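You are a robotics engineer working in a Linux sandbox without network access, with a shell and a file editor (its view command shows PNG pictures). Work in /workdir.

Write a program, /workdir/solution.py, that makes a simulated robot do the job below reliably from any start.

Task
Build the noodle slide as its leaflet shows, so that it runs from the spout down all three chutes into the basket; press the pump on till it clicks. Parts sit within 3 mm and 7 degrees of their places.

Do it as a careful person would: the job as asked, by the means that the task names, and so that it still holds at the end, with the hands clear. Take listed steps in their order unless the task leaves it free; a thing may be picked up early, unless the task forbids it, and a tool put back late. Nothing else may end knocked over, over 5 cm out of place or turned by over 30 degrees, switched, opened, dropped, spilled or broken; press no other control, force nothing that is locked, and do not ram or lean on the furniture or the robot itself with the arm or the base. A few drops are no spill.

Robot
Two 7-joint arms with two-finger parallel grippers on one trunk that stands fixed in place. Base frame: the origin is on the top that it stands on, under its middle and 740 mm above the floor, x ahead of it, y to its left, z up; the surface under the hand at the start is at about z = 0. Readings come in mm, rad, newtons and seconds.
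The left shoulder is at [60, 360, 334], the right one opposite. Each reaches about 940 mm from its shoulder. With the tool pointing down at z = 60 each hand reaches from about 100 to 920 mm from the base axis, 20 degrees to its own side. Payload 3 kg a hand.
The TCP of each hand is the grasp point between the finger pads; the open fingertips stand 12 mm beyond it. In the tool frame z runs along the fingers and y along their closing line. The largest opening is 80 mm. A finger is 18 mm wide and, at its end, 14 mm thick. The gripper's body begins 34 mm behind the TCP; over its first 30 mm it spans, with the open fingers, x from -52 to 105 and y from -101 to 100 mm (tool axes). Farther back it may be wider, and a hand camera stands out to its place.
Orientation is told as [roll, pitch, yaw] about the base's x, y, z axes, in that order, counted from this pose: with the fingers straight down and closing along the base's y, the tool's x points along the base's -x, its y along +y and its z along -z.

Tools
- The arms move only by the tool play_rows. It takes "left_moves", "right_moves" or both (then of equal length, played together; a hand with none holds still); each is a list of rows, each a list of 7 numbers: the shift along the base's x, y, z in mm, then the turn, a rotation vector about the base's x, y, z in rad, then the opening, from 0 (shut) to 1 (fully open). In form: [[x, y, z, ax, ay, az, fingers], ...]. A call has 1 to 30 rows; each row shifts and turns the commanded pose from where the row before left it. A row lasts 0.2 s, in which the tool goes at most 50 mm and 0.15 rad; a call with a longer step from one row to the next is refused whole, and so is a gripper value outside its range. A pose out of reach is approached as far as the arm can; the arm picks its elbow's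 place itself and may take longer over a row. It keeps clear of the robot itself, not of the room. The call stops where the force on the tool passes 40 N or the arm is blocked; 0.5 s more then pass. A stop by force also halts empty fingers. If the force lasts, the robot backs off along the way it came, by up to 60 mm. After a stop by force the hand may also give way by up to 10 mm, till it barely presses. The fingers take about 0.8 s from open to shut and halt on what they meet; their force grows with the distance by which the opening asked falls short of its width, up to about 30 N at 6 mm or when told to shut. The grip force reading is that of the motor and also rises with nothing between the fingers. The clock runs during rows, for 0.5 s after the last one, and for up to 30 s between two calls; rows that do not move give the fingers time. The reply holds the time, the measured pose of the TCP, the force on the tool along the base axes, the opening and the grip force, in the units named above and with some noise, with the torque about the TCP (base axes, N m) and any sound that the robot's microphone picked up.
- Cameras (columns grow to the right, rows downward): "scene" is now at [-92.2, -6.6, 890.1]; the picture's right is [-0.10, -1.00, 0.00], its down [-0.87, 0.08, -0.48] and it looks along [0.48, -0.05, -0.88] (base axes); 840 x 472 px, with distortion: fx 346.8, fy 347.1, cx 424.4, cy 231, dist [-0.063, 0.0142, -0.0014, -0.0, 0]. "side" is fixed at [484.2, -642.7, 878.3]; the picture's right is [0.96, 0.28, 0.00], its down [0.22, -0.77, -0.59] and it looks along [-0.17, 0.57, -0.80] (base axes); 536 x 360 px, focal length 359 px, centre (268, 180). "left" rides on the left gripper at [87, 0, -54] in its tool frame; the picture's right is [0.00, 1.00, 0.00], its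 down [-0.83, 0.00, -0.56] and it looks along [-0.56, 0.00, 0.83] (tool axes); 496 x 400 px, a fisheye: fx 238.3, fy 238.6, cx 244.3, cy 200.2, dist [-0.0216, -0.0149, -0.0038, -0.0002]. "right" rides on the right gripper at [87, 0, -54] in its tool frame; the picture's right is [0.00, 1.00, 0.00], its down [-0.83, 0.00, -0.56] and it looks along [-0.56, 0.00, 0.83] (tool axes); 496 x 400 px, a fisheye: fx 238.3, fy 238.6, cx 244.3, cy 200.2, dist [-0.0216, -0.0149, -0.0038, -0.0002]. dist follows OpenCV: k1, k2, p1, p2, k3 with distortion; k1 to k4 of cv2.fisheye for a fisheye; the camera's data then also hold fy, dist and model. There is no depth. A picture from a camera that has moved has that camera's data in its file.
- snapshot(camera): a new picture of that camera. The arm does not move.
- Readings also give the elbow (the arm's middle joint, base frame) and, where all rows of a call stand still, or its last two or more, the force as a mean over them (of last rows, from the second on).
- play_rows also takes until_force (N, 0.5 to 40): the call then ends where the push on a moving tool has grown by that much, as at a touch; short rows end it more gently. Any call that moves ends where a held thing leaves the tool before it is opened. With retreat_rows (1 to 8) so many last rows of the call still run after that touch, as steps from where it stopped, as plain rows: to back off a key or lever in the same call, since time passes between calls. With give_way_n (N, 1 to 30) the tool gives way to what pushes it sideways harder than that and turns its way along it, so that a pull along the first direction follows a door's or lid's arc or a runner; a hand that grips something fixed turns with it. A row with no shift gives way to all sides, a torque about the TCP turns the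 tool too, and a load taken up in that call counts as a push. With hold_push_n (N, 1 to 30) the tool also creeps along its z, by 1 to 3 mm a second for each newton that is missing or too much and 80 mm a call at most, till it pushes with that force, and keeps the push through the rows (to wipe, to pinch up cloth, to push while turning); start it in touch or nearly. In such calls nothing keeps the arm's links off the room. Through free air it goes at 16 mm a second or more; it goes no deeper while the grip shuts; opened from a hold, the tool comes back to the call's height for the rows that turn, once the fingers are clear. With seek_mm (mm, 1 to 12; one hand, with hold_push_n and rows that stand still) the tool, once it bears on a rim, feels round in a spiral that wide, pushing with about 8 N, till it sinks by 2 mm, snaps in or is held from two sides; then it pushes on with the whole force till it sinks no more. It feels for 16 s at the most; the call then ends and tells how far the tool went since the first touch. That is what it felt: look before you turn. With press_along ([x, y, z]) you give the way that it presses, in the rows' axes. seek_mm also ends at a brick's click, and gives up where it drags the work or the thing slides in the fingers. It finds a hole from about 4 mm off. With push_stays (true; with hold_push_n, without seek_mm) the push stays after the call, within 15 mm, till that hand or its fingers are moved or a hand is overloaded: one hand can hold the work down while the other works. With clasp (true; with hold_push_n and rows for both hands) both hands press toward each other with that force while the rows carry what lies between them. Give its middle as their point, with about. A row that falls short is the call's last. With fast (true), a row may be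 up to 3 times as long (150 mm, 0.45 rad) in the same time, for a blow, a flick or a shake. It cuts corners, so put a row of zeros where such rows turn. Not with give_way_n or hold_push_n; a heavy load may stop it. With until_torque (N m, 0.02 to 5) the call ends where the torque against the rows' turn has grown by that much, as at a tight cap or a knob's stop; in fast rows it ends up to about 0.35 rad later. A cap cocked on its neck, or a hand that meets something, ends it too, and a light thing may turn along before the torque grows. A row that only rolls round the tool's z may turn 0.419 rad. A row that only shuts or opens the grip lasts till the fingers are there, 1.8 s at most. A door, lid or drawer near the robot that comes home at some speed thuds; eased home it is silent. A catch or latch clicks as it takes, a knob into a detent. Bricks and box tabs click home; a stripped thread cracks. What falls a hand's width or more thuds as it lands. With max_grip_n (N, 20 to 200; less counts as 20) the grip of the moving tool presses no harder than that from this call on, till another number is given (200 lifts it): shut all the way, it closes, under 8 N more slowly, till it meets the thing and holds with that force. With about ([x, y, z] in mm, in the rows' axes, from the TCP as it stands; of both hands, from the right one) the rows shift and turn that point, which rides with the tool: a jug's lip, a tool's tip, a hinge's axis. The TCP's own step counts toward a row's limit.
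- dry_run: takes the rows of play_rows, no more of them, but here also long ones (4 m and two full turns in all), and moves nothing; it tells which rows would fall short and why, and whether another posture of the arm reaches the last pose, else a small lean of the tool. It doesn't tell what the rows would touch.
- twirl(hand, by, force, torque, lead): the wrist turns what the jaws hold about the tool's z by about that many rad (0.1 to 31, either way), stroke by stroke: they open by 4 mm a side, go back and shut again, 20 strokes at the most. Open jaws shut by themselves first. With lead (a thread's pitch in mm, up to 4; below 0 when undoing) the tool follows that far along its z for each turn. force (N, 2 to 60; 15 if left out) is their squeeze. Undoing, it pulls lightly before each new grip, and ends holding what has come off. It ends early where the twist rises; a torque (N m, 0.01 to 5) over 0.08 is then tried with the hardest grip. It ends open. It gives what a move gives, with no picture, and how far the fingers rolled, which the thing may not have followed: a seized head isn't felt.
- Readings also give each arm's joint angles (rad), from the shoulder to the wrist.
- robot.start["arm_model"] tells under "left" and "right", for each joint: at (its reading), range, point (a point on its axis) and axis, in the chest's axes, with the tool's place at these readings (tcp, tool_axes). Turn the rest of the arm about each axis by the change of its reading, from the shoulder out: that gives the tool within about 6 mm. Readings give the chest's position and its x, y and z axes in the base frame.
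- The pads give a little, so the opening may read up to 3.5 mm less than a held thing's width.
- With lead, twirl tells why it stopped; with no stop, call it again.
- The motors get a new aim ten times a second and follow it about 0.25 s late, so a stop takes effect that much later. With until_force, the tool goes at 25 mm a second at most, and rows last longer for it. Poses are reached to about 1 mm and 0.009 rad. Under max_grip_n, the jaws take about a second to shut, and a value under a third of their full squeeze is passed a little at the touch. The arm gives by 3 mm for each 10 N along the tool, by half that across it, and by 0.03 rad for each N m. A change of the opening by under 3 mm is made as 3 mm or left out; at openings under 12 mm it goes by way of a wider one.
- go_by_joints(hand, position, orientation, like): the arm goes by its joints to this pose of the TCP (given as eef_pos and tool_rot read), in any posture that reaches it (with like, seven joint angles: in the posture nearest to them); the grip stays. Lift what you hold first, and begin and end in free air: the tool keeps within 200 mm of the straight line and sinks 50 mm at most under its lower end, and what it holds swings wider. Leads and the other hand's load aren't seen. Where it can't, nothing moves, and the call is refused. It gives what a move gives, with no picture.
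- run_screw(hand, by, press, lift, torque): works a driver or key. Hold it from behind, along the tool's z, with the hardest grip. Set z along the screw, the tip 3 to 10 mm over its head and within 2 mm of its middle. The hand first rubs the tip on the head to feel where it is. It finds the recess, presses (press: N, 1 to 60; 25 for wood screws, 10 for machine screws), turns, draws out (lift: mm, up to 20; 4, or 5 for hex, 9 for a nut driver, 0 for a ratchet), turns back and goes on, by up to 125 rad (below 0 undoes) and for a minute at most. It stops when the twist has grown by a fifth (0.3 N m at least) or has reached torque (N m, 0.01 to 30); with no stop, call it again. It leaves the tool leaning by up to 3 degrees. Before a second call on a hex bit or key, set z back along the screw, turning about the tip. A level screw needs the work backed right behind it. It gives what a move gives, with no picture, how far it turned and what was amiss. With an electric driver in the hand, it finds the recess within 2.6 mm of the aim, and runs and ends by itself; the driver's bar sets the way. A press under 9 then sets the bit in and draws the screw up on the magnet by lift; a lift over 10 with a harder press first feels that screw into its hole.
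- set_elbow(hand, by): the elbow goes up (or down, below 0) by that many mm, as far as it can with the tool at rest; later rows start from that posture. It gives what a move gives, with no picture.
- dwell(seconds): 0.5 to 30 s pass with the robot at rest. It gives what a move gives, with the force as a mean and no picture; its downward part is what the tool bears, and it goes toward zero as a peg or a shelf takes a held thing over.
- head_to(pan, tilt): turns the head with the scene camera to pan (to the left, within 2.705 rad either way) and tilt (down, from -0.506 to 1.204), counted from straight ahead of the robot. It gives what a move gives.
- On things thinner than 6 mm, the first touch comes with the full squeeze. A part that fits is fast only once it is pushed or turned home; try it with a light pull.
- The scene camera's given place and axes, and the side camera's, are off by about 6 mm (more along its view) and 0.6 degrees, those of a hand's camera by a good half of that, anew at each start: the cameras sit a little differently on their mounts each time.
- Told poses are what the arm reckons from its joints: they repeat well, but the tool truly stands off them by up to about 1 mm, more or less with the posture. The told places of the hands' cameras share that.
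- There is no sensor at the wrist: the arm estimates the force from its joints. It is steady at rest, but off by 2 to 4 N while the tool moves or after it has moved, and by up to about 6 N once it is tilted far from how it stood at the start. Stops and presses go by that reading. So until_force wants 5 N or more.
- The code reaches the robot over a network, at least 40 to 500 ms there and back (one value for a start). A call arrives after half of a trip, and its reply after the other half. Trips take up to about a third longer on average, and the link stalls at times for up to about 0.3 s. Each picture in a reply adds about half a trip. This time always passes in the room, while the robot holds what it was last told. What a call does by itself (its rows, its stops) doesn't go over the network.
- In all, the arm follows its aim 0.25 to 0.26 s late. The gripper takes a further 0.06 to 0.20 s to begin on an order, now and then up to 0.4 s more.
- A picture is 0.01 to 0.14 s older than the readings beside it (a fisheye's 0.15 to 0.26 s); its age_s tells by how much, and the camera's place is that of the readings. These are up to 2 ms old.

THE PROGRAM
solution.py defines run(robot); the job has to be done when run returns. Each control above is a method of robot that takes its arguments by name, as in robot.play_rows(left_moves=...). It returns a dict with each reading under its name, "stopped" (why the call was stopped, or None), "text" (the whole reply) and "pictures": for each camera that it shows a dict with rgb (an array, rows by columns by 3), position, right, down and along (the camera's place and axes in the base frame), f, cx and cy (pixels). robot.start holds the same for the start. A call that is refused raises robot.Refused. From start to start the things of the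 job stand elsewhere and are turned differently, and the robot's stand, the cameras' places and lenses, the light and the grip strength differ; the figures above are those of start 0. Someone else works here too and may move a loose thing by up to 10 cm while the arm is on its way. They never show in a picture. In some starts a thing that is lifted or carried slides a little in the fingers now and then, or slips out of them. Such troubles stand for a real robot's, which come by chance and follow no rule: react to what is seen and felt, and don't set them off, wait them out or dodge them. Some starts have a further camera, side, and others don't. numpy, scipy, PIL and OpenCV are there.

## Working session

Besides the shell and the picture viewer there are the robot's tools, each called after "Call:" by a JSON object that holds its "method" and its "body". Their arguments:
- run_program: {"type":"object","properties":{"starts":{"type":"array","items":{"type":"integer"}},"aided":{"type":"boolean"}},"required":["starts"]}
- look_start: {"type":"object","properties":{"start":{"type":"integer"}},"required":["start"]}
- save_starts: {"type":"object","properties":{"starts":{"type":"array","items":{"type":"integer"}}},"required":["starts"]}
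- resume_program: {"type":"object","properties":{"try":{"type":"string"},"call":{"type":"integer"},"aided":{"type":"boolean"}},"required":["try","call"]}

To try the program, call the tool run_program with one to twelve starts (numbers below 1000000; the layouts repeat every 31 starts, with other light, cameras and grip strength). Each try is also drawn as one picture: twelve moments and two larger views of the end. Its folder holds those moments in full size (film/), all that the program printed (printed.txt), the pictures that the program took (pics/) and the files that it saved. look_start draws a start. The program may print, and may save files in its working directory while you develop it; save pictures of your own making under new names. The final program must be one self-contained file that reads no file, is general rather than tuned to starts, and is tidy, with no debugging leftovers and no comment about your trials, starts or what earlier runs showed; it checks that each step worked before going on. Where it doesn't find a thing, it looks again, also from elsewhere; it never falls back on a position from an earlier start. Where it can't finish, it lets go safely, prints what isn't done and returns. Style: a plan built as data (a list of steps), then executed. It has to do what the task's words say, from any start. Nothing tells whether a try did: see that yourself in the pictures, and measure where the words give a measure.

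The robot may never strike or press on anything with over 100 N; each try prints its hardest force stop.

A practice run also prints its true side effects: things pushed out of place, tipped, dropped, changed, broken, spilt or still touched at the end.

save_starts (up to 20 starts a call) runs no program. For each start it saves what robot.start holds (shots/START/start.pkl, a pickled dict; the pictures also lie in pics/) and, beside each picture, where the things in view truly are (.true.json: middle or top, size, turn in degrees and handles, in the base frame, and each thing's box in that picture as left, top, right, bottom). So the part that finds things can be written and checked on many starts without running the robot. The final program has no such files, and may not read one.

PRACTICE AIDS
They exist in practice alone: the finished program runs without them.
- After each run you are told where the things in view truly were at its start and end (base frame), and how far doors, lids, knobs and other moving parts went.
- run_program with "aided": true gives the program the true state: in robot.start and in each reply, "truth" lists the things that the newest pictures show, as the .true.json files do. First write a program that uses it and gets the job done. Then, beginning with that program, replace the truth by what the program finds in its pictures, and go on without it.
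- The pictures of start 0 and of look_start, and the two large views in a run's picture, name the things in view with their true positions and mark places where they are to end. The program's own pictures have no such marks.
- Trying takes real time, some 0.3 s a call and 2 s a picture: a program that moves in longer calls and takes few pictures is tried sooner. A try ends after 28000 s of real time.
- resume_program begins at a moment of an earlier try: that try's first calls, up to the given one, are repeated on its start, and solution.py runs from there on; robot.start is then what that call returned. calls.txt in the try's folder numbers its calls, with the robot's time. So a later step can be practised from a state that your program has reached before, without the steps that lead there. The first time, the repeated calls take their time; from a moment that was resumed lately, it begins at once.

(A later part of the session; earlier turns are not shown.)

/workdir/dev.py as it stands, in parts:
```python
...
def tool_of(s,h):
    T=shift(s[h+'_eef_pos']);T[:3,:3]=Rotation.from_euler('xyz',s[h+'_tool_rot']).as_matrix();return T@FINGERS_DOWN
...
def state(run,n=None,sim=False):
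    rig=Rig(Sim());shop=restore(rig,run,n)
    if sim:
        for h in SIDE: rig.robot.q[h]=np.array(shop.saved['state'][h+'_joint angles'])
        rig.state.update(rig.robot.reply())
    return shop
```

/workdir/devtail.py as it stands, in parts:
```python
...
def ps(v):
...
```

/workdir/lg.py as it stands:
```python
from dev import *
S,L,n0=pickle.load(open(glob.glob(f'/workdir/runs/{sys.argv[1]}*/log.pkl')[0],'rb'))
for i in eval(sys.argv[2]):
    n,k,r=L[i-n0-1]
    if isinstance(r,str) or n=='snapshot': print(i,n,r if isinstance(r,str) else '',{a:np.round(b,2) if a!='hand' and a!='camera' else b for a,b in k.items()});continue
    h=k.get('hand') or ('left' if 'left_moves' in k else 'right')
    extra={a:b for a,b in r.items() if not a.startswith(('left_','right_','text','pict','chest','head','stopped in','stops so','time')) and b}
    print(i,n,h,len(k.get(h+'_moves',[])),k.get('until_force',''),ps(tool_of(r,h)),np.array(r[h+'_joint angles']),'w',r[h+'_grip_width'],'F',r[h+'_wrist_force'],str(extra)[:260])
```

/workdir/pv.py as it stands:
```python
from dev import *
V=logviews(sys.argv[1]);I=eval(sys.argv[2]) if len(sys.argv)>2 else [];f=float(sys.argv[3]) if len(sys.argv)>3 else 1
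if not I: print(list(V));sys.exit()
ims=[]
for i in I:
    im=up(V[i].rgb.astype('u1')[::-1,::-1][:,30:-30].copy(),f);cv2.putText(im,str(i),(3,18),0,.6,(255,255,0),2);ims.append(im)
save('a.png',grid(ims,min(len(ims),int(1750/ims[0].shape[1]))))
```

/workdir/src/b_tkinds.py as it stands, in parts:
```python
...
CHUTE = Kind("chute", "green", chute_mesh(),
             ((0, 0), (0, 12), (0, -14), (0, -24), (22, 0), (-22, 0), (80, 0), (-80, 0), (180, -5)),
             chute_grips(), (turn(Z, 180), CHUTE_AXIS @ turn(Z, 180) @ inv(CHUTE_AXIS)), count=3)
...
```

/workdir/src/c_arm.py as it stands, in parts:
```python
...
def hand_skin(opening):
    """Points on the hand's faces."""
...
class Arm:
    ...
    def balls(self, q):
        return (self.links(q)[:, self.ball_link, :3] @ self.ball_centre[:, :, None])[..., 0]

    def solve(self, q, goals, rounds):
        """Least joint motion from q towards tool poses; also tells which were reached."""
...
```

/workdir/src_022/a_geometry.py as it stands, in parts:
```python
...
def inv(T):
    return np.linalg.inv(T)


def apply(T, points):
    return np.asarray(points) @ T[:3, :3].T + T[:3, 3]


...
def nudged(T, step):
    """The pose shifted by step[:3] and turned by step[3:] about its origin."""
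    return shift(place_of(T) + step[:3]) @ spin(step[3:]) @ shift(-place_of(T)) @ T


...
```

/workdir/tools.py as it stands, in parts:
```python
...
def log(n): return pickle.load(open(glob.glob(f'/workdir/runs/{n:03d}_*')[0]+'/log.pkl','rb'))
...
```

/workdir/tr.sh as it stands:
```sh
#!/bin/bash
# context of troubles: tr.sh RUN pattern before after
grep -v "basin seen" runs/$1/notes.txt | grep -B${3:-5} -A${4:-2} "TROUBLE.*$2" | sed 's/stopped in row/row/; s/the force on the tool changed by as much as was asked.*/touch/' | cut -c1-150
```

Call:
{"method": "run_program", "body": {"starts": [137,138,139,140,141,142,143,144]}}

```text
start 137: the program ran to its end; ended at 1016 s after 468 calls; force stops 0; side effects: none; picture: runs/030_start137/film.png
truly, at the start (base frame, mm): noodle slide basin middle [363.0, 100.0, 25.0], turned -85.0 degrees; bamboo joint middle [238.0, -49.0, 15.0], turned 21.0 degrees; bamboo chute middle [220.0, 465.0, 32.0], turned 90.0 degrees; bamboo joint middle [160.0, -120.0, 15.0], turned 80.0 degrees; bamboo joint middle [377.0, -297.0, 36.0], turned -9.0 degrees; bamboo chute middle [321.0, 381.0, 32.0], turned -94.0 degrees; bamboo joint middle [310.0, -100.0, 36.0], turned -27.0 degrees; bamboo joint middle [258.0, -327.0, 36.0], turned -89.0 degrees; bamboo joint middle [552.0, -301.0, 15.0], turned -86.0 degrees; bamboo chute middle [444.0, 367.0, 32.0], turned 161.0 degrees; noodle basket middle [444.0, -113.0, 33.0], turned 30.0 degrees; spring onion dish middle [395.0, -230.0, 25.0], turned -90.0 degrees; riser pipe middle [465.0, -305.0, 85.0], turned -90.0 degrees; water spout middle [423.0, 541.0, 26.0], turned 70.0 degrees; water pump middle [248.0, -212.0, 28.0], turned -6.0 degrees; noodle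 slide leaflet middle [638.0, 46.0, 133.0], turned -90.0 degrees
truly, at the end (base frame, mm): noodle slide basin middle [363.0, 100.0, 25.0], turned -85.0 degrees; bamboo joint middle [433.0, 103.0, 106.0], turned -176.0 degrees; bamboo chute middle [388.0, 11.0, 144.0], turned -175.0 degrees; bamboo joint middle [433.0, 103.0, 64.0], turned 95.0 degrees; bamboo joint middle [388.0, 12.0, 64.0], turned 95.0 degrees; bamboo chute middle [433.0, 105.0, 186.0], turned -86.0 degrees; bamboo joint middle [296.0, 57.0, 64.0], turned 5.0 degrees; bamboo joint middle [387.0, 12.0, 106.0], turned -85.0 degrees; bamboo joint middle [433.0, 104.0, 148.0], turned 94.0 degrees; bamboo chute middle [296.0, 56.0, 102.0], turned 96.0 degrees; noodle basket middle [295.0, 170.0, 29.0], turned -5.0 degrees; spring onion dish middle [368.0, 131.0, 53.0], turned 4.0 degrees; riser pipe middle [424.0, 214.0, 158.0], turned 4.0 degrees; water spout middle [425.0, 196.0, 239.0], turned -86.0 degrees; water pump middle [424.0, 213.0, 66.0], turned 95.0 degrees
fit pump (black post): the pump is not where it was
fit chute (third green post): the chute is not in the fingers as it should be
fit riser (black post): the riser is not where it was
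The slide is built.
calls 468 pics 107 cpu 144 clock [1015.6]

start 138: the program ran to its end; ended at 991 s after 443 calls; force stops 0; side effects: none; picture: runs/030_start138/film.png
truly, at the start (base frame, mm): noodle slide basin middle [350.0, 95.0, 25.0], turned -88.0 degrees; bamboo joint middle [354.0, -173.0, 36.0], turned 142.0 degrees; bamboo chute middle [312.0, 343.0, 32.0], turned -93.0 degrees; bamboo joint middle [292.0, -319.0, 36.0], turned -139.0 degrees; bamboo joint middle [193.0, -302.0, 36.0], turned -147.0 degrees; bamboo chute middle [384.0, 540.0, 30.0], turned -92.0 degrees; bamboo joint middle [497.0, -273.0, 36.0], turned -31.0 degrees; bamboo joint middle [358.0, -66.0, 27.0], turned 40.0 degrees; bamboo joint middle [368.0, -245.0, 36.0], turned -137.0 degrees; bamboo chute middle [455.0, 366.0, 32.0], turned -90.0 degrees; noodle basket middle [449.0, -149.0, 33.0], turned -91.0 degrees; spring onion dish middle [272.0, -132.0, 25.0], turned 39.0 degrees; riser pipe middle [457.0, -319.0, 85.0], turned -91.0 degrees; water spout middle [453.0, 500.0, 26.0], turned 136.0 degrees; water pump middle [252.0, -239.0, 28.0], turned 103.0 degrees; noodle slide leaflet middle [658.0, 135.0, 133.0], turned -88.0 degrees
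truly, at the end (base frame, mm): noodle slide basin middle [351.0, 95.0, 25.0], turned -88.0 degrees; bamboo joint middle [282.0, 55.0, 64.0], turned -178.0 degrees; bamboo chute middle [282.0, 54.0, 102.0], turned 92.0 degrees; bamboo joint middle [421.0, 95.0, 64.0], turned -88.0 degrees; bamboo joint middle [421.0, 95.0, 106.0], turned -89.0 degrees; bamboo chute middle [421.0, 95.0, 186.0], turned -89.0 degrees; bamboo joint middle [371.0, 6.0, 106.0], turned 1.0 degrees; bamboo joint middle [421.0, 95.0, 148.0], turned 1.0 degrees; bamboo joint middle [371.0, 6.0, 64.0], turned 91.0 degrees; bamboo chute middle [372.0, 5.0, 144.0], turned -180.0 degrees; noodle basket middle [287.0, 169.0, 29.0], turned -82.0 degrees; spring onion dish middle [357.0, 125.0, 53.0], turned 91.0 degrees; riser pipe middle [417.0, 205.0, 158.0], turned 2.0 degrees; water spout middle [417.0, 187.0, 239.0], turned -88.0 degrees; water pump middle [417.0, 205.0, 66.0], turned 2.0 degrees
fit pump (black post): the pump is not where it was
fit joint (third green post): the right hand ended 1 mm and 0 degrees short (stopped in row 23 (right hand): the held thing left the tool; the commanded pose is now the measured one)
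The slide is built.
calls 443 pics 103 cpu 148 clock [991.2]

start 139: the program ran to its end; ended at 1545 s after 734 calls; force stops 0; side effects: none; picture: runs/030_start139/film.png
truly, at the start (base frame, mm): noodle slide basin middle [376.0, -31.0, 25.0], turned -4.0 degrees; bamboo joint middle [165.0, -240.0, 15.0], turned 86.0 degrees; bamboo chute middle [213.0, 186.0, 32.0], turned 10.0 degrees; bamboo joint middle [404.0, -431.0, 36.0], turned -30.0 degrees; bamboo joint middle [241.0, -263.0, 36.0], turned 99.0 degrees; bamboo chute middle [369.0, 364.0, 32.0], turned -76.0 degrees; bamboo joint middle [398.0, -316.0, 36.0], turned 107.0 degrees; bamboo joint middle [503.0, -186.0, 36.0], turned 50.0 degrees; bamboo joint middle [260.0, -327.0, 36.0], turned -147.0 degrees; bamboo chute middle [522.0, 330.0, 24.0], turned -99.0 degrees; noodle basket middle [400.0, -234.0, 33.0], turned -91.0 degrees; spring onion dish middle [214.0, -480.0, 19.0], turned 63.0 degrees; riser pipe middle [465.0, -405.0, 85.0], turned -90.0 degrees; water spout middle [257.0, 406.0, 26.0], turned -27.0 degrees; water pump middle [313.0, -420.0, 28.0], turned 145.0 degrees; noodle slide leaflet middle [650.0, -24.0, 133.0], turned -93.0 degrees
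truly, at the end (base frame, mm): noodle slide basin middle [376.0, -31.0, 25.0], turned -4.0 degrees; bamboo joint middle [384.0, 39.0, 148.0], turned -2.0 degrees; bamboo chute middle [411.0, -104.0, 102.0], turned 177.0 degrees; bamboo joint middle [384.0, 39.0, 106.0], turned -93.0 degrees; bamboo joint middle [467.0, -19.0, 64.0], turned 176.0 degrees; bamboo chute middle [383.0, 39.0, 186.0], turned -2.0 degrees; bamboo joint middle [467.0, -19.0, 106.0], turned 176.0 degrees; bamboo joint middle [410.0, -103.0, 64.0], turned 87.0 degrees; bamboo joint middle [384.0, 39.0, 64.0], turned -94.0 degrees; bamboo chute middle [467.0, -18.0, 144.0], turned -93.0 degrees; noodle basket middle [298.0, -88.0, 29.0], turned 30.0 degrees; spring onion dish middle [347.0, -21.0, 53.0], turned -94.0 degrees; riser pipe middle [273.0, 46.0, 158.0], turned -94.0 degrees; water spout middle [291.0, 44.0, 239.0], turned -4.0 degrees; water pump middle [273.0, 46.0, 66.0], turned -4.0 degrees
fit dish (red post): the fingers did not get hold of the dish
fit dish (red post): the dish is not where it was
fit pump (black post): the pump is not where it was
fit spout (black post): the spout does not go onto its peg
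fit spout (black post): the spout does not go onto its peg
fit spout (black post): the spout does not go onto its peg
fit spout (black post): the spout does not go onto its peg
The slide is built.
calls 734 pics 158 cpu 215 clock [1544.8]

start 140: the program ran to its end; ended at 1180 s after 536 calls; force stops 1, the hardest at 62 N; side effects: none; picture: runs/030_start140/film.png
truly, at the start (base frame, mm): noodle slide basin middle [390.0, -4.0, 25.0], turned -87.0 degrees; bamboo joint middle [362.0, -186.0, 36.0], turned 117.0 degrees; bamboo chute middle [272.0, 399.0, 25.0], turned 27.0 degrees; bamboo joint middle [381.0, -271.0, 36.0], turned -1.0 degrees; bamboo joint middle [216.0, -395.0, 36.0], turned 5.0 degrees; bamboo chute middle [224.0, 222.0, 32.0], turned -27.0 degrees; bamboo joint middle [306.0, -362.0, 36.0], turned -54.0 degrees; bamboo joint middle [292.0, -282.0, 36.0], turned 54.0 degrees; bamboo joint middle [248.0, -207.0, 36.0], turned 140.0 degrees; bamboo chute middle [502.0, 385.0, 32.0], turned -98.0 degrees; noodle basket middle [506.0, -290.0, 33.0], turned -140.0 degrees; spring onion dish middle [395.0, -330.0, 25.0], turned -90.0 degrees; riser pipe middle [465.0, -405.0, 85.0], turned -90.0 degrees; water spout middle [460.0, 234.0, 26.0], turned 45.0 degrees; water pump middle [296.0, -429.0, 28.0], turned 141.0 degrees; noodle slide leaflet middle [632.0, 5.0, 133.0], turned -90.0 degrees
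truly, at the end (base frame, mm): noodle slide basin middle [390.0, -4.0, 25.0], turned -87.0 degrees; bamboo joint middle [460.0, -3.0, 64.0], turned -87.0 degrees; bamboo chute middle [461.0, -2.0, 186.0], turned -87.0 degrees; bamboo joint middle [413.0, -93.0, 64.0], turned 2.0 degrees; bamboo joint middle [461.0, -3.0, 148.0], turned 92.0 degrees; bamboo chute middle [323.0, -46.0, 102.0], turned 93.0 degrees; bamboo joint middle [461.0, -3.0, 106.0], turned 3.0 degrees; bamboo joint middle [413.0, -93.0, 106.0], turned 2.0 degrees; bamboo joint middle [322.0, -45.0, 64.0], turned -177.0 degrees; bamboo chute middle [414.0, -93.0, 144.0], turned -178.0 degrees; noodle basket middle [325.0, 68.0, 29.0], turned -120.0 degrees; spring onion dish middle [397.0, 26.0, 53.0], turned 3.0 degrees; riser pipe middle [455.0, 107.0, 158.0], turned 4.0 degrees; water spout middle [456.0, 90.0, 239.0], turned -86.0 degrees; water pump middle [454.0, 107.0, 66.0], turned 3.0 degrees
fit pump (black post): the pump is not where it was
fit joint (first green post): the joint is not where it was
fit joint (second green post): the joint is not where it was
fit joint (second green post): the joint is not where it was
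fit joint (second green post): the joint is not where it was
fit joint (third green post): the joint is not where it was
fit joint (third green post): the joint is not where it was
fit chute (third green post): the left hand ended 262 mm and 115 degrees short (stopped in row 6 (left hand): the force on the tool passed its limit at 62 N (the readings are from after the stop); the commanded pose is now the measured one)
fit riser (black post): the riser is not where it was
The slide is built.
calls 536 pics 133 cpu 170 clock [1180.5]

start 141: the program ran to its end; ended at 1134 s after 451 calls; force stops 0; side effects: none; picture: runs/030_start141/film.png
truly, at the start (base frame, mm): noodle slide basin middle [317.0, 82.0, 25.0], turned 13.0 degrees; bamboo joint middle [285.0, -109.0, 36.0], turned -26.0 degrees; bamboo chute middle [217.0, 357.0, 32.0], turned 80.0 degrees; bamboo joint middle [372.0, -325.0, 36.0], turned -45.0 degrees; bamboo joint middle [247.0, -247.0, 36.0], turned 111.0 degrees; bamboo chute middle [327.0, 323.0, 32.0], turned 120.0 degrees; bamboo joint middle [159.0, -271.0, 15.0], turned -93.0 degrees; bamboo joint middle [494.0, -93.0, 36.0], turned 57.0 degrees; bamboo joint middle [158.0, -123.0, 15.0], turned -86.0 degrees; bamboo chute middle [503.0, 440.0, 32.0], turned 68.0 degrees; noodle basket middle [399.0, -139.0, 33.0], turned -86.0 degrees; spring onion dish middle [500.0, -220.0, 25.0], turned 167.0 degrees; riser pipe middle [459.0, -304.0, 85.0], turned -91.0 degrees; water spout middle [505.0, 304.0, 26.0], turned -106.0 degrees; water pump middle [328.0, -230.0, 28.0], turned 62.0 degrees; noodle slide leaflet middle [658.0, 88.0, 133.0], turned -89.0 degrees
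truly, at the end (base frame, mm): noodle slide basin middle [317.0, 82.0, 25.0], turned 13.0 degrees; bamboo joint middle [370.0, 22.0, 64.0], turned -77.0 degrees; bamboo chute middle [303.0, 151.0, 186.0], turned 16.0 degrees; bamboo joint middle [304.0, 151.0, 64.0], turned 14.0 degrees; bamboo joint middle [401.0, 120.0, 106.0], turned -167.0 degrees; bamboo chute middle [371.0, 23.0, 102.0], turned -166.0 degrees; bamboo joint middle [304.0, 151.0, 148.0], turned 15.0 degrees; bamboo joint middle [401.0, 120.0, 64.0], turned 13.0 degrees; bamboo joint middle [304.0, 151.0, 106.0], turned -75.0 degrees; bamboo chute middle [401.0, 121.0, 144.0], turned -78.0 degrees; noodle basket middle [258.0, 4.0, 29.0], turned -61.0 degrees; spring onion dish middle [286.0, 83.0, 53.0], turned -76.0 degrees; riser pipe middle [196.0, 126.0, 158.0], turned -77.0 degrees; water spout middle [213.0, 130.0, 239.0], turned 13.0 degrees; water pump middle [196.0, 126.0, 66.0], turned 103.0 degrees
fit pump (black post): the pump is not where it was
fit joint (third green post): the joint is not where it was
fit joint (third green post): the right hand finds no clear way to the left one
fit riser (black post): the riser is not where it was
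The slide is built.
calls 451 pics 105 cpu 163 clock [1133.7]

start 142: the program ran to its end; ended at 1001 s after 426 calls; force stops 0; side effects: none; picture: runs/030_start142/film.png
truly, at the start (base frame, mm): noodle slide basin middle [387.0, 282.0, 25.0], turned -88.0 degrees; bamboo joint middle [160.0, 71.0, 15.0], turned -91.0 degrees; bamboo chute middle [227.0, 611.0, 32.0], turned -178.0 degrees; bamboo joint middle [349.0, 30.0, 36.0], turned 167.0 degrees; bamboo joint middle [504.0, -181.0, 15.0], turned -179.0 degrees; bamboo chute middle [231.0, 513.0, 32.0], turned -154.0 degrees; bamboo joint middle [227.0, -13.0, 36.0], turned 110.0 degrees; bamboo joint middle [324.0, -138.0, 36.0], turned -17.0 degrees; bamboo joint middle [402.0, -95.0, 36.0], turned -179.0 degrees; bamboo chute middle [510.0, 661.0, 32.0], turned -83.0 degrees; noodle basket middle [317.0, -46.0, 33.0], turned 7.0 degrees; spring onion dish middle [459.0, -25.0, 25.0], turned -101.0 degrees; riser pipe middle [465.0, -105.0, 85.0], turned -90.0 degrees; water spout middle [400.0, 722.0, 26.0], turned 25.0 degrees; water pump middle [228.0, -132.0, 28.0], turned 115.0 degrees; chute board middle [362.0, 603.0, 11.0], turned -92.0 degrees
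truly, at the end (base frame, mm): noodle slide basin middle [388.0, 282.0, 25.0], turned -88.0 degrees; bamboo joint middle [458.0, 282.0, 106.0], turned 92.0 degrees; bamboo chute middle [409.0, 193.0, 144.0], turned -178.0 degrees; bamboo joint middle [319.0, 242.0, 64.0], turned -179.0 degrees; bamboo joint middle [458.0, 281.0, 148.0], turned -178.0 degrees; bamboo chute middle [319.0, 241.0, 102.0], turned 91.0 degrees; bamboo joint middle [408.0, 193.0, 64.0], turned -178.0 degrees; bamboo joint middle [458.0, 282.0, 64.0], turned 2.0 degrees; bamboo joint middle [408.0, 193.0, 106.0], turned -178.0 degrees; bamboo chute middle [458.0, 282.0, 186.0], turned -88.0 degrees; noodle basket middle [324.0, 356.0, 29.0], turned -107.0 degrees; spring onion dish middle [395.0, 312.0, 53.0], turned 2.0 degrees; riser pipe middle [454.0, 392.0, 158.0], turned 2.0 degrees; water spout middle [454.0, 374.0, 239.0], turned -88.0 degrees; water pump middle [454.0, 392.0, 66.0], turned 92.0 degrees
fit pump (black post): the pump is not where it was
fit pump (black post): the right hand finds no clear way to the left one
The slide is built.
calls 426 pics 97 cpu 119 clock [1001.3]

start 143: the program ran to its end; ended at 1909 s after 796 calls; force stops 0; side effects: none; picture: runs/030_start143/film.png
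truly, at the start (base frame, mm): noodle slide basin middle [329.0, 259.0, 25.0], turned 175.0 degrees; bamboo joint middle [178.0, -168.0, 15.0], turned -46.0 degrees; bamboo chute middle [183.0, 526.0, 32.0], turned -156.0 degrees; bamboo joint middle [170.0, -21.0, 15.0], turned -89.0 degrees; bamboo joint middle [154.0, 43.0, 15.0], turned 84.0 degrees; bamboo chute middle [323.0, 562.0, 32.0], turned -88.0 degrees; bamboo joint middle [283.0, 84.0, 36.0], turned 103.0 degrees; bamboo joint middle [299.0, -57.0, 36.0], turned -174.0 degrees; bamboo joint middle [372.0, 9.0, 36.0], turned 21.0 degrees; bamboo chute middle [432.0, 508.0, 32.0], turned -74.0 degrees; noodle basket middle [455.0, 65.0, 33.0], turned -90.0 degrees; spring onion dish middle [452.0, -34.0, 25.0], turned -113.0 degrees; riser pipe middle [465.0, -105.0, 85.0], turned -90.0 degrees; water spout middle [460.0, 711.0, 26.0], turned 37.0 degrees; water pump middle [316.0, -137.0, 28.0], turned -57.0 degrees; noodle slide leaflet middle [649.0, 256.0, 133.0], turned -84.0 degrees
truly, at the end (base frame, mm): noodle slide basin middle [329.0, 259.0, 25.0], turned 175.0 degrees; bamboo joint middle [321.0, 190.0, 148.0], turned -95.0 degrees; bamboo chute middle [322.0, 190.0, 186.0], turned 176.0 degrees; bamboo joint middle [321.0, 190.0, 106.0], turned -5.0 degrees; bamboo joint middle [321.0, 190.0, 64.0], turned 175.0 degrees; bamboo chute middle [238.0, 249.0, 144.0], turned 85.0 degrees; bamboo joint middle [297.0, 332.0, 64.0], turned 175.0 degrees; bamboo joint middle [238.0, 250.0, 106.0], turned 85.0 degrees; bamboo joint middle [238.0, 249.0, 64.0], turned -95.0 degrees; bamboo chute middle [296.0, 332.0, 102.0], turned -5.0 degrees; noodle basket middle [411.0, 315.0, 29.0],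 turned -126.0 degrees; spring onion dish middle [358.0, 249.0, 53.0], turned -96.0 degrees; riser pipe middle [431.0, 181.0, 158.0], turned -95.0 degrees; water spout middle [413.0, 183.0, 239.0], turned 174.0 degrees; water pump middle [431.0, 181.0, 66.0], turned 85.0 degrees
fit dish (red post): the fingers did not get hold of the dish
fit dish (red post): the dish is not where it was
fit pump (black post): the pump is not where it was
fit joint (second green post): the joint has slipped out of the fingers
fit joint (second green post): the right hand ended 37 mm and 5 degrees short (stopped in row 9 (right hand): the held thing left the tool; the commanded pose is now the measured one)
fit joint (third green post): the fingers did not get hold of the joint
fit joint (third green post): the right hand finds no clear way to the left one
fit chute (third green post): the chute has slid in the fingers
fit chute (third green post): the chute is not in the fingers as it should be
fit chute (third green post): the chute is not in the fingers as it should be
fit chute (third green post): the right hand ended 200 mm and 26 degrees short (stopped in row 9 (right hand): the held thing left the tool; the commanded pose is now the measured one)
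fit spout (black post): the left hand ended 501 mm and 162 degrees short (stopped in row 5 (left hand): the held thing left the tool; the commanded pose is now the measured one)
fit spout (black post): the spout has slid in the fingers
The slide is built.
calls 796 pics 182 cpu 244 clock [1908.8]

start 144: the program ran to its end; ended at 913 s after 416 calls; force stops 0; side effects: none; picture: runs/030_start144/film.png
truly, at the start (base frame, mm): noodle slide basin middle [312.0, 100.0, 25.0], turned 12.0 degrees; bamboo joint middle [279.0, -65.0, 28.0], turned 79.0 degrees; bamboo chute middle [191.0, 486.0, 32.0], turned 150.0 degrees; bamboo joint middle [326.0, -177.0, 36.0], turned -81.0 degrees; bamboo joint middle [202.0, -313.0, 36.0], turned 85.0 degrees; bamboo chute middle [339.0, 400.0, 32.0], turned -95.0 degrees; bamboo joint middle [217.0, -146.0, 36.0], turned 142.0 degrees; bamboo joint middle [466.0, -227.0, 36.0], turned -162.0 degrees; bamboo joint middle [294.0, -320.0, 36.0], turned 179.0 degrees; bamboo chute middle [488.0, 470.0, 32.0], turned -8.0 degrees; noodle basket middle [455.0, -135.0, 33.0], turned -90.0 degrees; spring onion dish middle [301.0, -258.0, 25.0], turned -175.0 degrees; riser pipe middle [465.0, -305.0, 85.0], turned -90.0 degrees; water spout middle [352.0, 527.0, 26.0], turned -169.0 degrees; water pump middle [372.0, -80.0, 28.0], turned 75.0 degrees; noodle slide leaflet middle [656.0, 109.0, 133.0], turned -93.0 degrees
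truly, at the end (base frame, mm): noodle slide basin middle [312.0, 100.0, 25.0], turned 12.0 degrees; bamboo joint middle [362.0, 39.0, 64.0], turned 101.0 degrees; bamboo chute middle [299.0, 169.0, 186.0], turned 10.0 degrees; bamboo joint middle [397.0, 135.0, 106.0], turned -76.0 degrees; bamboo joint middle [300.0, 170.0, 148.0], turned 11.0 degrees; bamboo chute middle [363.0, 39.0, 102.0], turned -169.0 degrees; bamboo joint middle [397.0, 135.0, 64.0], turned 103.0 degrees; bamboo joint middle [300.0, 169.0, 64.0], turned -78.0 degrees; bamboo joint middle [300.0, 170.0, 106.0], turned 11.0 degrees; bamboo chute middle [397.0, 136.0, 144.0], turned -76.0 degrees; noodle basket middle [250.0, 24.0, 29.0], turned -32.0 degrees; spring onion dish middle [281.0, 102.0, 53.0], turned -169.0 degrees; riser pipe middle [192.0, 147.0, 158.0], turned -78.0 degrees; water spout middle [209.0, 151.0, 239.0], turned 12.0 degrees; water pump middle [192.0, 147.0, 66.0], turned -169.0 degrees
fit pump (black post): the pump is not where it was
fit pump (black post): the right hand finds no clear way to the left one
fit joint (third green post): the joint is not in its place
The slide is built.
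calls 416 pics 92 cpu 135 clock [912.6]
```

```bash
cd /workdir && export OMP_NUM_THREADS=1 OPENBLAS_NUM_THREADS=1; ./tr.sh 030_start140 "62 N" 7 8; echo; awk '/STEP fit spout/{f=1} f' runs/030_start139/notes.txt | grep -v "stop:" | cut -c1-120 | head -34
```

```text
407 pick left (284.6 376.6 22.8 y26.8 t81.5) (282.8 380.1 26.3 y-62.5 t38.5) 120.00
412    loose seen <-0.4 0.4 -0.1|0.3 0.1 -0.3> 0.57 0.35
412 chute (284.4 376.5 22.4 y26.5 t81.4) 0.49 6
415    gripped chute 24.90 25.60 <-0.2 -0.1 -0.3|0.1 0.1 0.1> [0.2 -0.4 -0.9] 
417    held seen <-0.3 -0.5 0.3|-0.2 1.3 -0.3> 0.35 1
417 hand over (300.0 166.8 230.0 y71.6 t61.7) (328.1 150.0 279.0 y-24.9 t0.0)
418    stop: row 6 (left hand): the force on the tool passed its limit at 62 N (the readings
418 TROUBLE the left hand ended 262 mm and 115 degrees short (row 6 (left hand): the force on the tool passed its limit at 62 N (the readings are from
430 STEP fit chute (third green post) 3
432 hand over (300.0 166.5 230.0 y71.6 t61.7) (328.1 149.7 279.0 y-24.9 t0.0)
438    held seen <-0.1 -0.2 0.4|-8.9 0.5 -5.8> 0.33 24
441 hand over (400.0 166.5 230.0 y102.5 t60.3) (413.2 161.6 274.0 y-5.0 t0.0)
446    held seen <-0.3 0.1 0.2|-0.2 -0.1 0.0> 0.42 1
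449    gripped chute 38.80 40.00 <0.1 -0.1 0.5|-0.0 -0.2 0.0> [1.3 -0.9 0.6] 
455    held seen <-0.2 -0.2 -1.1|-1.4 0.1 -0.4> 0.49 1
455 deliver right (460.0 17.5 204.4 y92.2 t9.7)

450 STEP fit spout (black post) 2
450 pick left (240.6 413.3 8.0 y-27.0 t0.0) (242.0 413.0 35.4 y-12.0 t45.0) 45.00
455    loose seen <0.4 0.6 0.7|0.2 -0.0 0.1> 0.31 0.59
455 spout (240.8 413.5 7.9 y-27.2 t0.0) 0.34 6
458    gripped spout 27.30 27.60 <0.2 -0.8 -0.1|0.0 0.1 -0.1> [2.5 -0.4 -0.4] 
460    held seen <0.8 -0.8 -1.3|1.3 -7.2 -0.5> 0.42 24
460 deliver left (274.2 45.9 246.7 y10.9 t52.3)
462    held seen <-0.4 -0.2 -0.8|0.8 -6.8 1.0> 0.47 24
462    basin seen <0.1 0.1 0.2|-0.0 0.0 0.1> 0.37
468    lowered [-0.1 -0.5 17.3 0.3 -0.0 0.2] [4.8 -2.2 1.0]
470    held seen <-0.5 -0.2 -0.0|1.2 -2.6 1.2> 0.41 1
470    basin seen <0.5 -0.1 -0.1|-0.0 -0.0 -0.1> 0.40
476    lowered [-0.5 -0.2 17.6 0.1 0.4 -0.1] [3.1 -1.2 0.7]
478    held seen <0.0 0.0 0.2|0.2 1.0 0.2> 0.35 1
478    basin seen <0.2 -0.4 0.1|-0.0 0.0 -0.1> 0.39
481    lowered [0.3 0.3 16.9 -0.0 0.2 0.3] [3.0 -2.6 -0.3]
483    held seen <0.0 0.1 -0.4|-0.6 -2.6 -0.9> 0.42 1
483    basin seen <-0.2 0.3 -0.1|-0.0 0.0 0.2> 0.38
489    lowered [0.4 -1.0 17.6 0.2 0.0 0.3] [3.0 -2.5 1.2]
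491    held seen <0.1 0.0 0.4|0.0 3.2 0.0> 0.37 1
491    basin seen <-0.4 0.1 -0.1|0.0 0.0 -0.2> 0.41
494    lowered [0.5 0.3 17.2 0.2 -0.1 0.2] [3.6 -1.5 -0.1]
496    held seen <-0.0 0.1 0.1|-0.6 0.1 -0.0> 0.39 1
496    basin seen <0.0 0.4 0.2|-0.0 -0.0 0.0> 0.35
499    lowered [0.2 0.6 17.1 0.0 0.1 0.1] [2.1 -2.3 0.9]
500 TROUBLE the spout does not go onto its peg
500 STEP fit spout (black post) 2
504    held seen <0.5 0.4 0.8|-1.8 7.0 -3.0> 0.26 24
505    socket 0.13
505 deliver left (274.7 46.1 247.4 y9.9 t53.1)
507    held seen <0.4 -0.1 -1.4|-0.3 -6.0 0.7> 0.42 24
507    basin seen <0.1 -0.1 0.2|0.1 0.0 0.2> 0.38
510    lowered [0.0 -0.3 17.5 -0.0 0.2 -0.2] [3.1 -2.0 0.2]
512    held seen <-0.7 -0.3 0.1|1.4 -2.8 1.3> 0.44 1
```

```bash
cd /workdir && export OMP_NUM_THREADS=1 OPENBLAS_NUM_THREADS=1; python lg.py 030_start139 "[463,464,465,466,467,468,469]" | cut -c1-170; awk '$1>=640' runs/030_start139/notes.txt | grep -v "stop:" | cut -c1-120 | tail -22; python lg.py 030_start140 "[416,418,419]" | cut -c1-200; python pv.py 030_start139 "[460,462,470]" 1.3; cp tmp/a.png tmp/b.png;  python pv.py 030_start140 "[412,417,438]" 1.3; python -c "
import cv2,numpy as np
a=cv2.imread('tmp/a.png');b=cv2.imread('tmp/b.png');cv2.imwrite('tmp/a.png',np.vstack([b,a]))"
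```

```text
463 play_rows left 6 15 (274.1 45.3 264.2 y11.8 t59.1) [0.2  0.03 0.43 2.32 0.65 1.63 0.58] w 27.3 F [3.4, -2.5, 1.2] {"left joints allow a turn about the tool's z of": [
464 play_rows left 2  (273.2 46.1 264.5 y11.7 t59.0) [0.2  0.03 0.43 2.33 0.65 1.63 0.57] w 27.3 F [5.0, -2.7, 3.0] {"left joints allow a turn about the tool's z of": [4.
465 play_rows left 2  (273.8 45.8 264.2 y11.9 t59.4) [0.2  0.04 0.43 2.32 0.65 1.63 0.58] w 27.3 F [3.3, -3.1, 3.2] {"left joints allow a turn about the tool's z of": [4.
466 play_rows left 2  (273.4 46.2 264.2 y11.2 t59.2) [0.2  0.04 0.43 2.32 0.65 1.63 0.57] w 27.3 F [4.3, -3.0, 6.3] {"left joints allow a turn about the tool's z of": [4.
467 play_rows left 2  (273.9 45.4 264.1 y11.9 t59.1) [0.2  0.03 0.43 2.32 0.65 1.63 0.58] w 27.3 F [4.5, -2.3, 7.2] {"left joints allow a turn about the tool's z of": [4.
468 play_rows left 14 7 (273.3 45.5 264.2 y12.0 t59.2) [0.2  0.03 0.43 2.32 0.65 1.63 0.58] w 27.3 F [4.8, -2.2, 1.0] {'stopped': "stopped in row 3 (left hand): the force
469 play_rows left 8  (272.7 46.0 288.2 y12.0 t59.2) [ 0.2  -0.01  0.42  2.31  0.66  1.69  0.6 ] w 27.3 F [2.2, -2.4, -2.9] {"left joints allow a turn about the tool's z 
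660 aside None
665    set down (403.6 449.2 18.4 y-14.1 t63.7) [-0.2 0.2 0.3]
683 spout (314.5 492.3 15.6 y-146.3 t91.9) 0.41 4
683 STEP fit spout (black post) 2
683 effort spout 3
683 pick left (314.5 492.3 15.6 y-146.3 t91.9) (322.7 476.3 18.6 y22.8 t22.6) 90.00
687    loose seen <0.1 -0.4 -0.1|-1.4 -0.9 1.5> 0.50 0.32
687 spout (314.5 492.3 16.1 y-145.2 t92.6) 0.42 5
690    gripped spout 36.00 35.70 <-0.2 0.6 0.2|0.0 0.2 -0.4> [1.6 -1.2 0.4] 
692    held seen <-0.3 0.8 0.6|0.9 0.1 -0.4> 0.37 1
692 hand over (300.0 138.8 230.0 y135.8 t64.2) (301.6 137.5 240.8 y30.6 t0.0)
698    held seen <-1.2 -0.1 0.1|-0.5 1.2 0.5> 0.24 24
701    gripped spout 27.60 27.60 <0.2 0.4 -0.0|0.1 -0.1 0.2> [-0.2 1.1 0.6] 
705    held seen <-0.0 0.3 -0.6|0.7 0.4 0.1> 0.25 24
705 deliver right (274.2 45.8 247.7 y-153.0 t30.5)
708    held seen <0.4 0.5 -0.3|0.3 1.0 -1.6> 0.29 24
708    basin seen <0.3 1.4 -0.0|0.1 0.1 -0.1> 0.44
714    lowered [-0.2 0.5 1.1 0.3 -0.2 0.1] [-0.8 1.0 2.4]
717    basin seen <-0.9 -0.2 -0.1|0.0 0.1 -0.1> 0.43
717    placed <0.3 0.0 0.5|0.0 0.5 -1.0> 0.35
717 STEP inspect basin (all) 0
730    basin seen <0.1 -0.9 -0.2|-0.1 -0.0 0.2> 0.34
416 play_rows left 13 15 (282.0 379.9 80.3 y-62.7 t38.5) [-0.1  -0.04  0.3   2.96 -0.73  0.81 -0.23] w 24.9 F [-0.3, -0.3, -1.8] {"left joints allow a turn about the tool's z of": [3.316, -2.269]}
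418 play_rows left 24  (254.7 381.4 87.3 y-43.8 t47.3) [-0.11  0.04  0.28  2.87 -0.43  1.04 -0.21] w 25.0 F [1.8, -0.1, -1.7] {'stopped': 'stopped in row 6 (left hand): the force on the tool passed it
419 play_rows left 15  (380.0 449.8 450.0 y-0.2 t0.3) [-0.24 -0.73 -0.02  2.43 -0.02  1.44 -0.26] w 24.9 F [1.6, 1.1, -0.7] {"left joints allow a turn about the tool's z of": [4.538, -3.491]}
```

View /workdir/tmp/a.png

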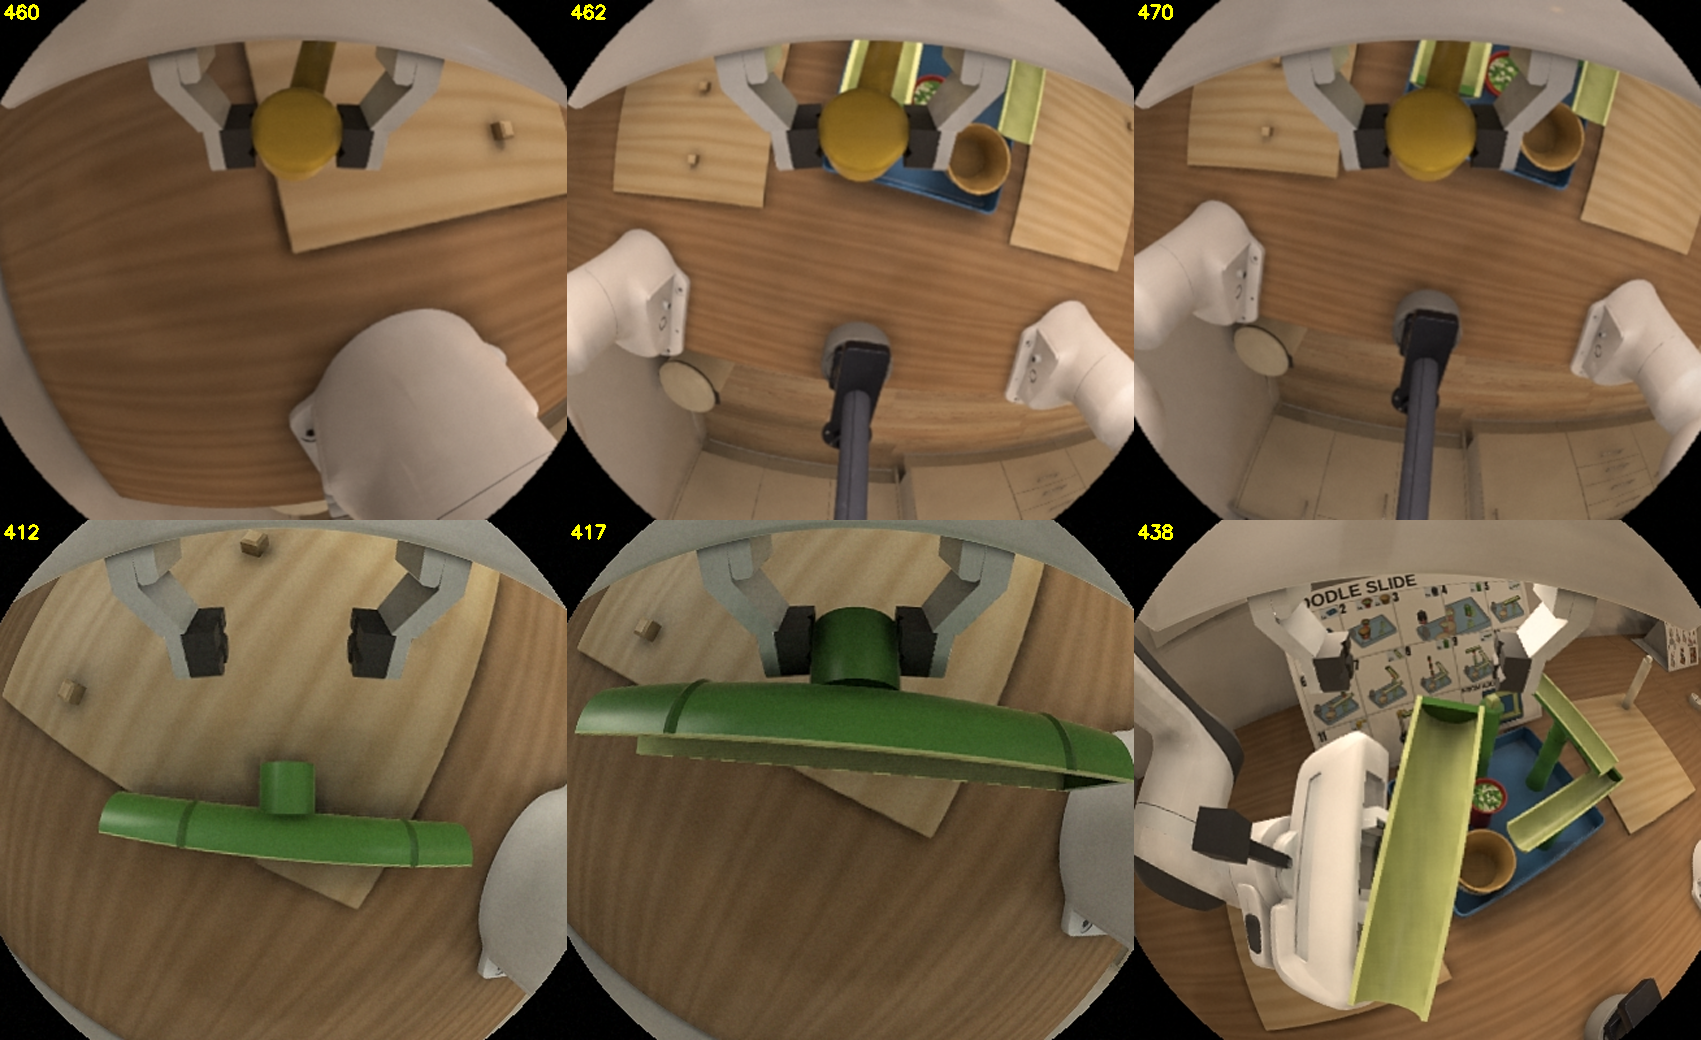

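```bash
cd /workdir && export OMP_NUM_THREADS=1 OPENBLAS_NUM_THREADS=1; sed -n 80,140p dev.py; cat > x12.py <<'EOF'
from dev import *
S,L,n0=pickle.load(open('runs/030_start140/log.pkl','rb'))
T=tool_of(L[415][2],'left');q=np.array(L[415][2]['left_joint angles']);A=ARMS['left']
T0=tool_of(L[414][2],'left');print(ps(T0))
shop=state('030_start140',407);ch=[p for p in shop.loose if p.kind is CHUTE][0]
load=apply(inv(T0),ch.skin)
for row in L[417][1]['left_moves'][:9]:
    T=nudged(T,np.array(row[:6]));q=A.solve(q,T,8)[0][0];B=A.balls(q)[0];near=A.ball_link<=1
    P=apply(T,load);d=np.linalg.norm(P[:,None]-B,axis=2)-A.ball_radius
    H=apply(T,hand_skin(25));e=np.linalg.norm(H[:,None]-B[near],axis=2)-A.ball_radius[near]
    print(ps(T),'load->ball',d[:,near].min().round(),P[d[:,near].min(1).argmin()].round(),'low',P[:,2].min().round(),'hand->ball',e.min().round(),H[e.min(1).argmin()].round(),H[:,2].min().round(),q.round(2))
print(L[417][2]['text'][:900])
EOF
python x12.py
```

```text
            v.tool=rig.tool(v.cam) if v.cam in SIDE else None
        elif not isinstance(rep,str) and n!='dry_run': rig.state.update(rep)
    return V
def state(run,n=None,sim=False):
    rig=Rig(Sim());shop=restore(rig,run,n)
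    if sim:
        for h in SIDE: rig.robot.q[h]=np.array(shop.saved['state'][h+'_joint angles'])
        rig.state.update(rig.robot.reply())
    return shop
(282.6 379.6 25.9 y-62.7 t38.6)
(282.0 379.9 80.3 y-62.7 t38.5) load->ball 63.0 [183. 383.  64.] low 63.0 hand->ball 77.0 [194. 329. 118.] 65.0 [-0.11 -0.03  0.3   2.96 -0.73  0.81 -0.23]
(270.7 381.4 80.7 y-57.2 t40.9) load->ball 51.0 [171. 375.  69.] low 63.0 hand->ball 76.0 [191. 321. 121.] 65.0 [-0.1  -0.01  0.3   2.94 -0.63  0.87 -0.23]
(259.4 382.9 81.1 y-51.6 t43.4) load->ball 41.0 [160. 366.  74.] low 62.0 hand->ball 76.0 [188. 313. 124.] 65.0 [-0.11  0.01  0.29  2.92 -0.55  0.93 -0.22]
(248.1 384.4 81.5 y-46.0 t46.2) load->ball 32.0 [151. 357.  78.] low 62.0 hand->ball 77.0 [187. 307. 126.] 65.0 [-0.12  0.04  0.28  2.9  -0.48  0.99 -0.2 ]
(236.4 379.2 84.1 y-40.8 t49.2) load->ball 24.0 [143. 342.  86.] low 64.0 hand->ball 80.0 [186. 295. 130.] 67.0 [-0.12  0.06  0.28  2.88 -0.39  1.05 -0.2 ]
(224.7 373.6 86.8 y-35.5 t52.4) load->ball 21.0 [136. 327.  94.] low 66.0 hand->ball 76.0 [198. 359.  90.] 69.0 [-0.13  0.08  0.28  2.86 -0.3   1.11 -0.19]
(213.0 368.0 89.5 y-30.0 t55.7) load->ball 22.0 [132. 318.  99.] low 69.0 hand->ball 66.0 [188. 351.  94.] 69.0 [-0.14  0.11  0.27  2.85 -0.23  1.16 -0.18]
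(204.2 356.7 94.7 y-25.0 t59.3) load->ball 27.0 [141. 325. 104.] low 74.0 hand->ball 61.0 [181. 337. 100.] 70.0 [-0.15  0.13  0.27  2.82 -0.14  1.23 -0.17]
(195.7 344.8 100.2 y2.7 t117.0) load->ball 28.0 [146. 335. 107.] low 80.0 hand->ball 59.0 [177. 330. 106.] 71.0 [-0.16  0.15  0.27  2.8  -0.06  1.29 -0.16]
time: 944.5
left_eef_pos: [254.7, 381.4, 87.3]
left_tool_rot: [-0.101, 0.82, -0.808]
left_wrist_force: [1.8, -0.1, -1.7]
left_wrist_torque: [0.09, 0.1, 0.03]
left_grip_width: 25.0
left_gripper_force: 34.0
left_joint angles: [-0.113, 0.042, 0.279, 2.868, -0.435, 1.038, -0.211]
left_elbow: [155.0, 347.8, 646.1]
right_eef_pos: [380.0, -449.6, 449.9]
right_tool_rot: [-0.002, 0.004, 0.0]
right_wrist_force: [1.1, -0.6, 0.0]
right_wrist_torque: [0.14, 0.24, -0.19]
right_grip_width: 43.9
right_gripper_force: 0.1
right_joint angles: [-0.269, -0.721, -0.002, 2.424, -0.003, 1.442, -0.271]
right_elbow: [-80.9, -321.2, 626.0]
left joints allow a turn about the tool's z of: [3.316, -2.269]
chest position: [0.0, -0.1, 334.0]
chest axes: [[1.0, 0.0, 0.0], [0.0, 1.0, 0.0], [0.0, 0.0, 1.0]]
head pan, tilt: [0.248, 1.1]
stops so far: 1, the hardest at 62 N
stopped in row 6 (left hand): the force on the too
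```

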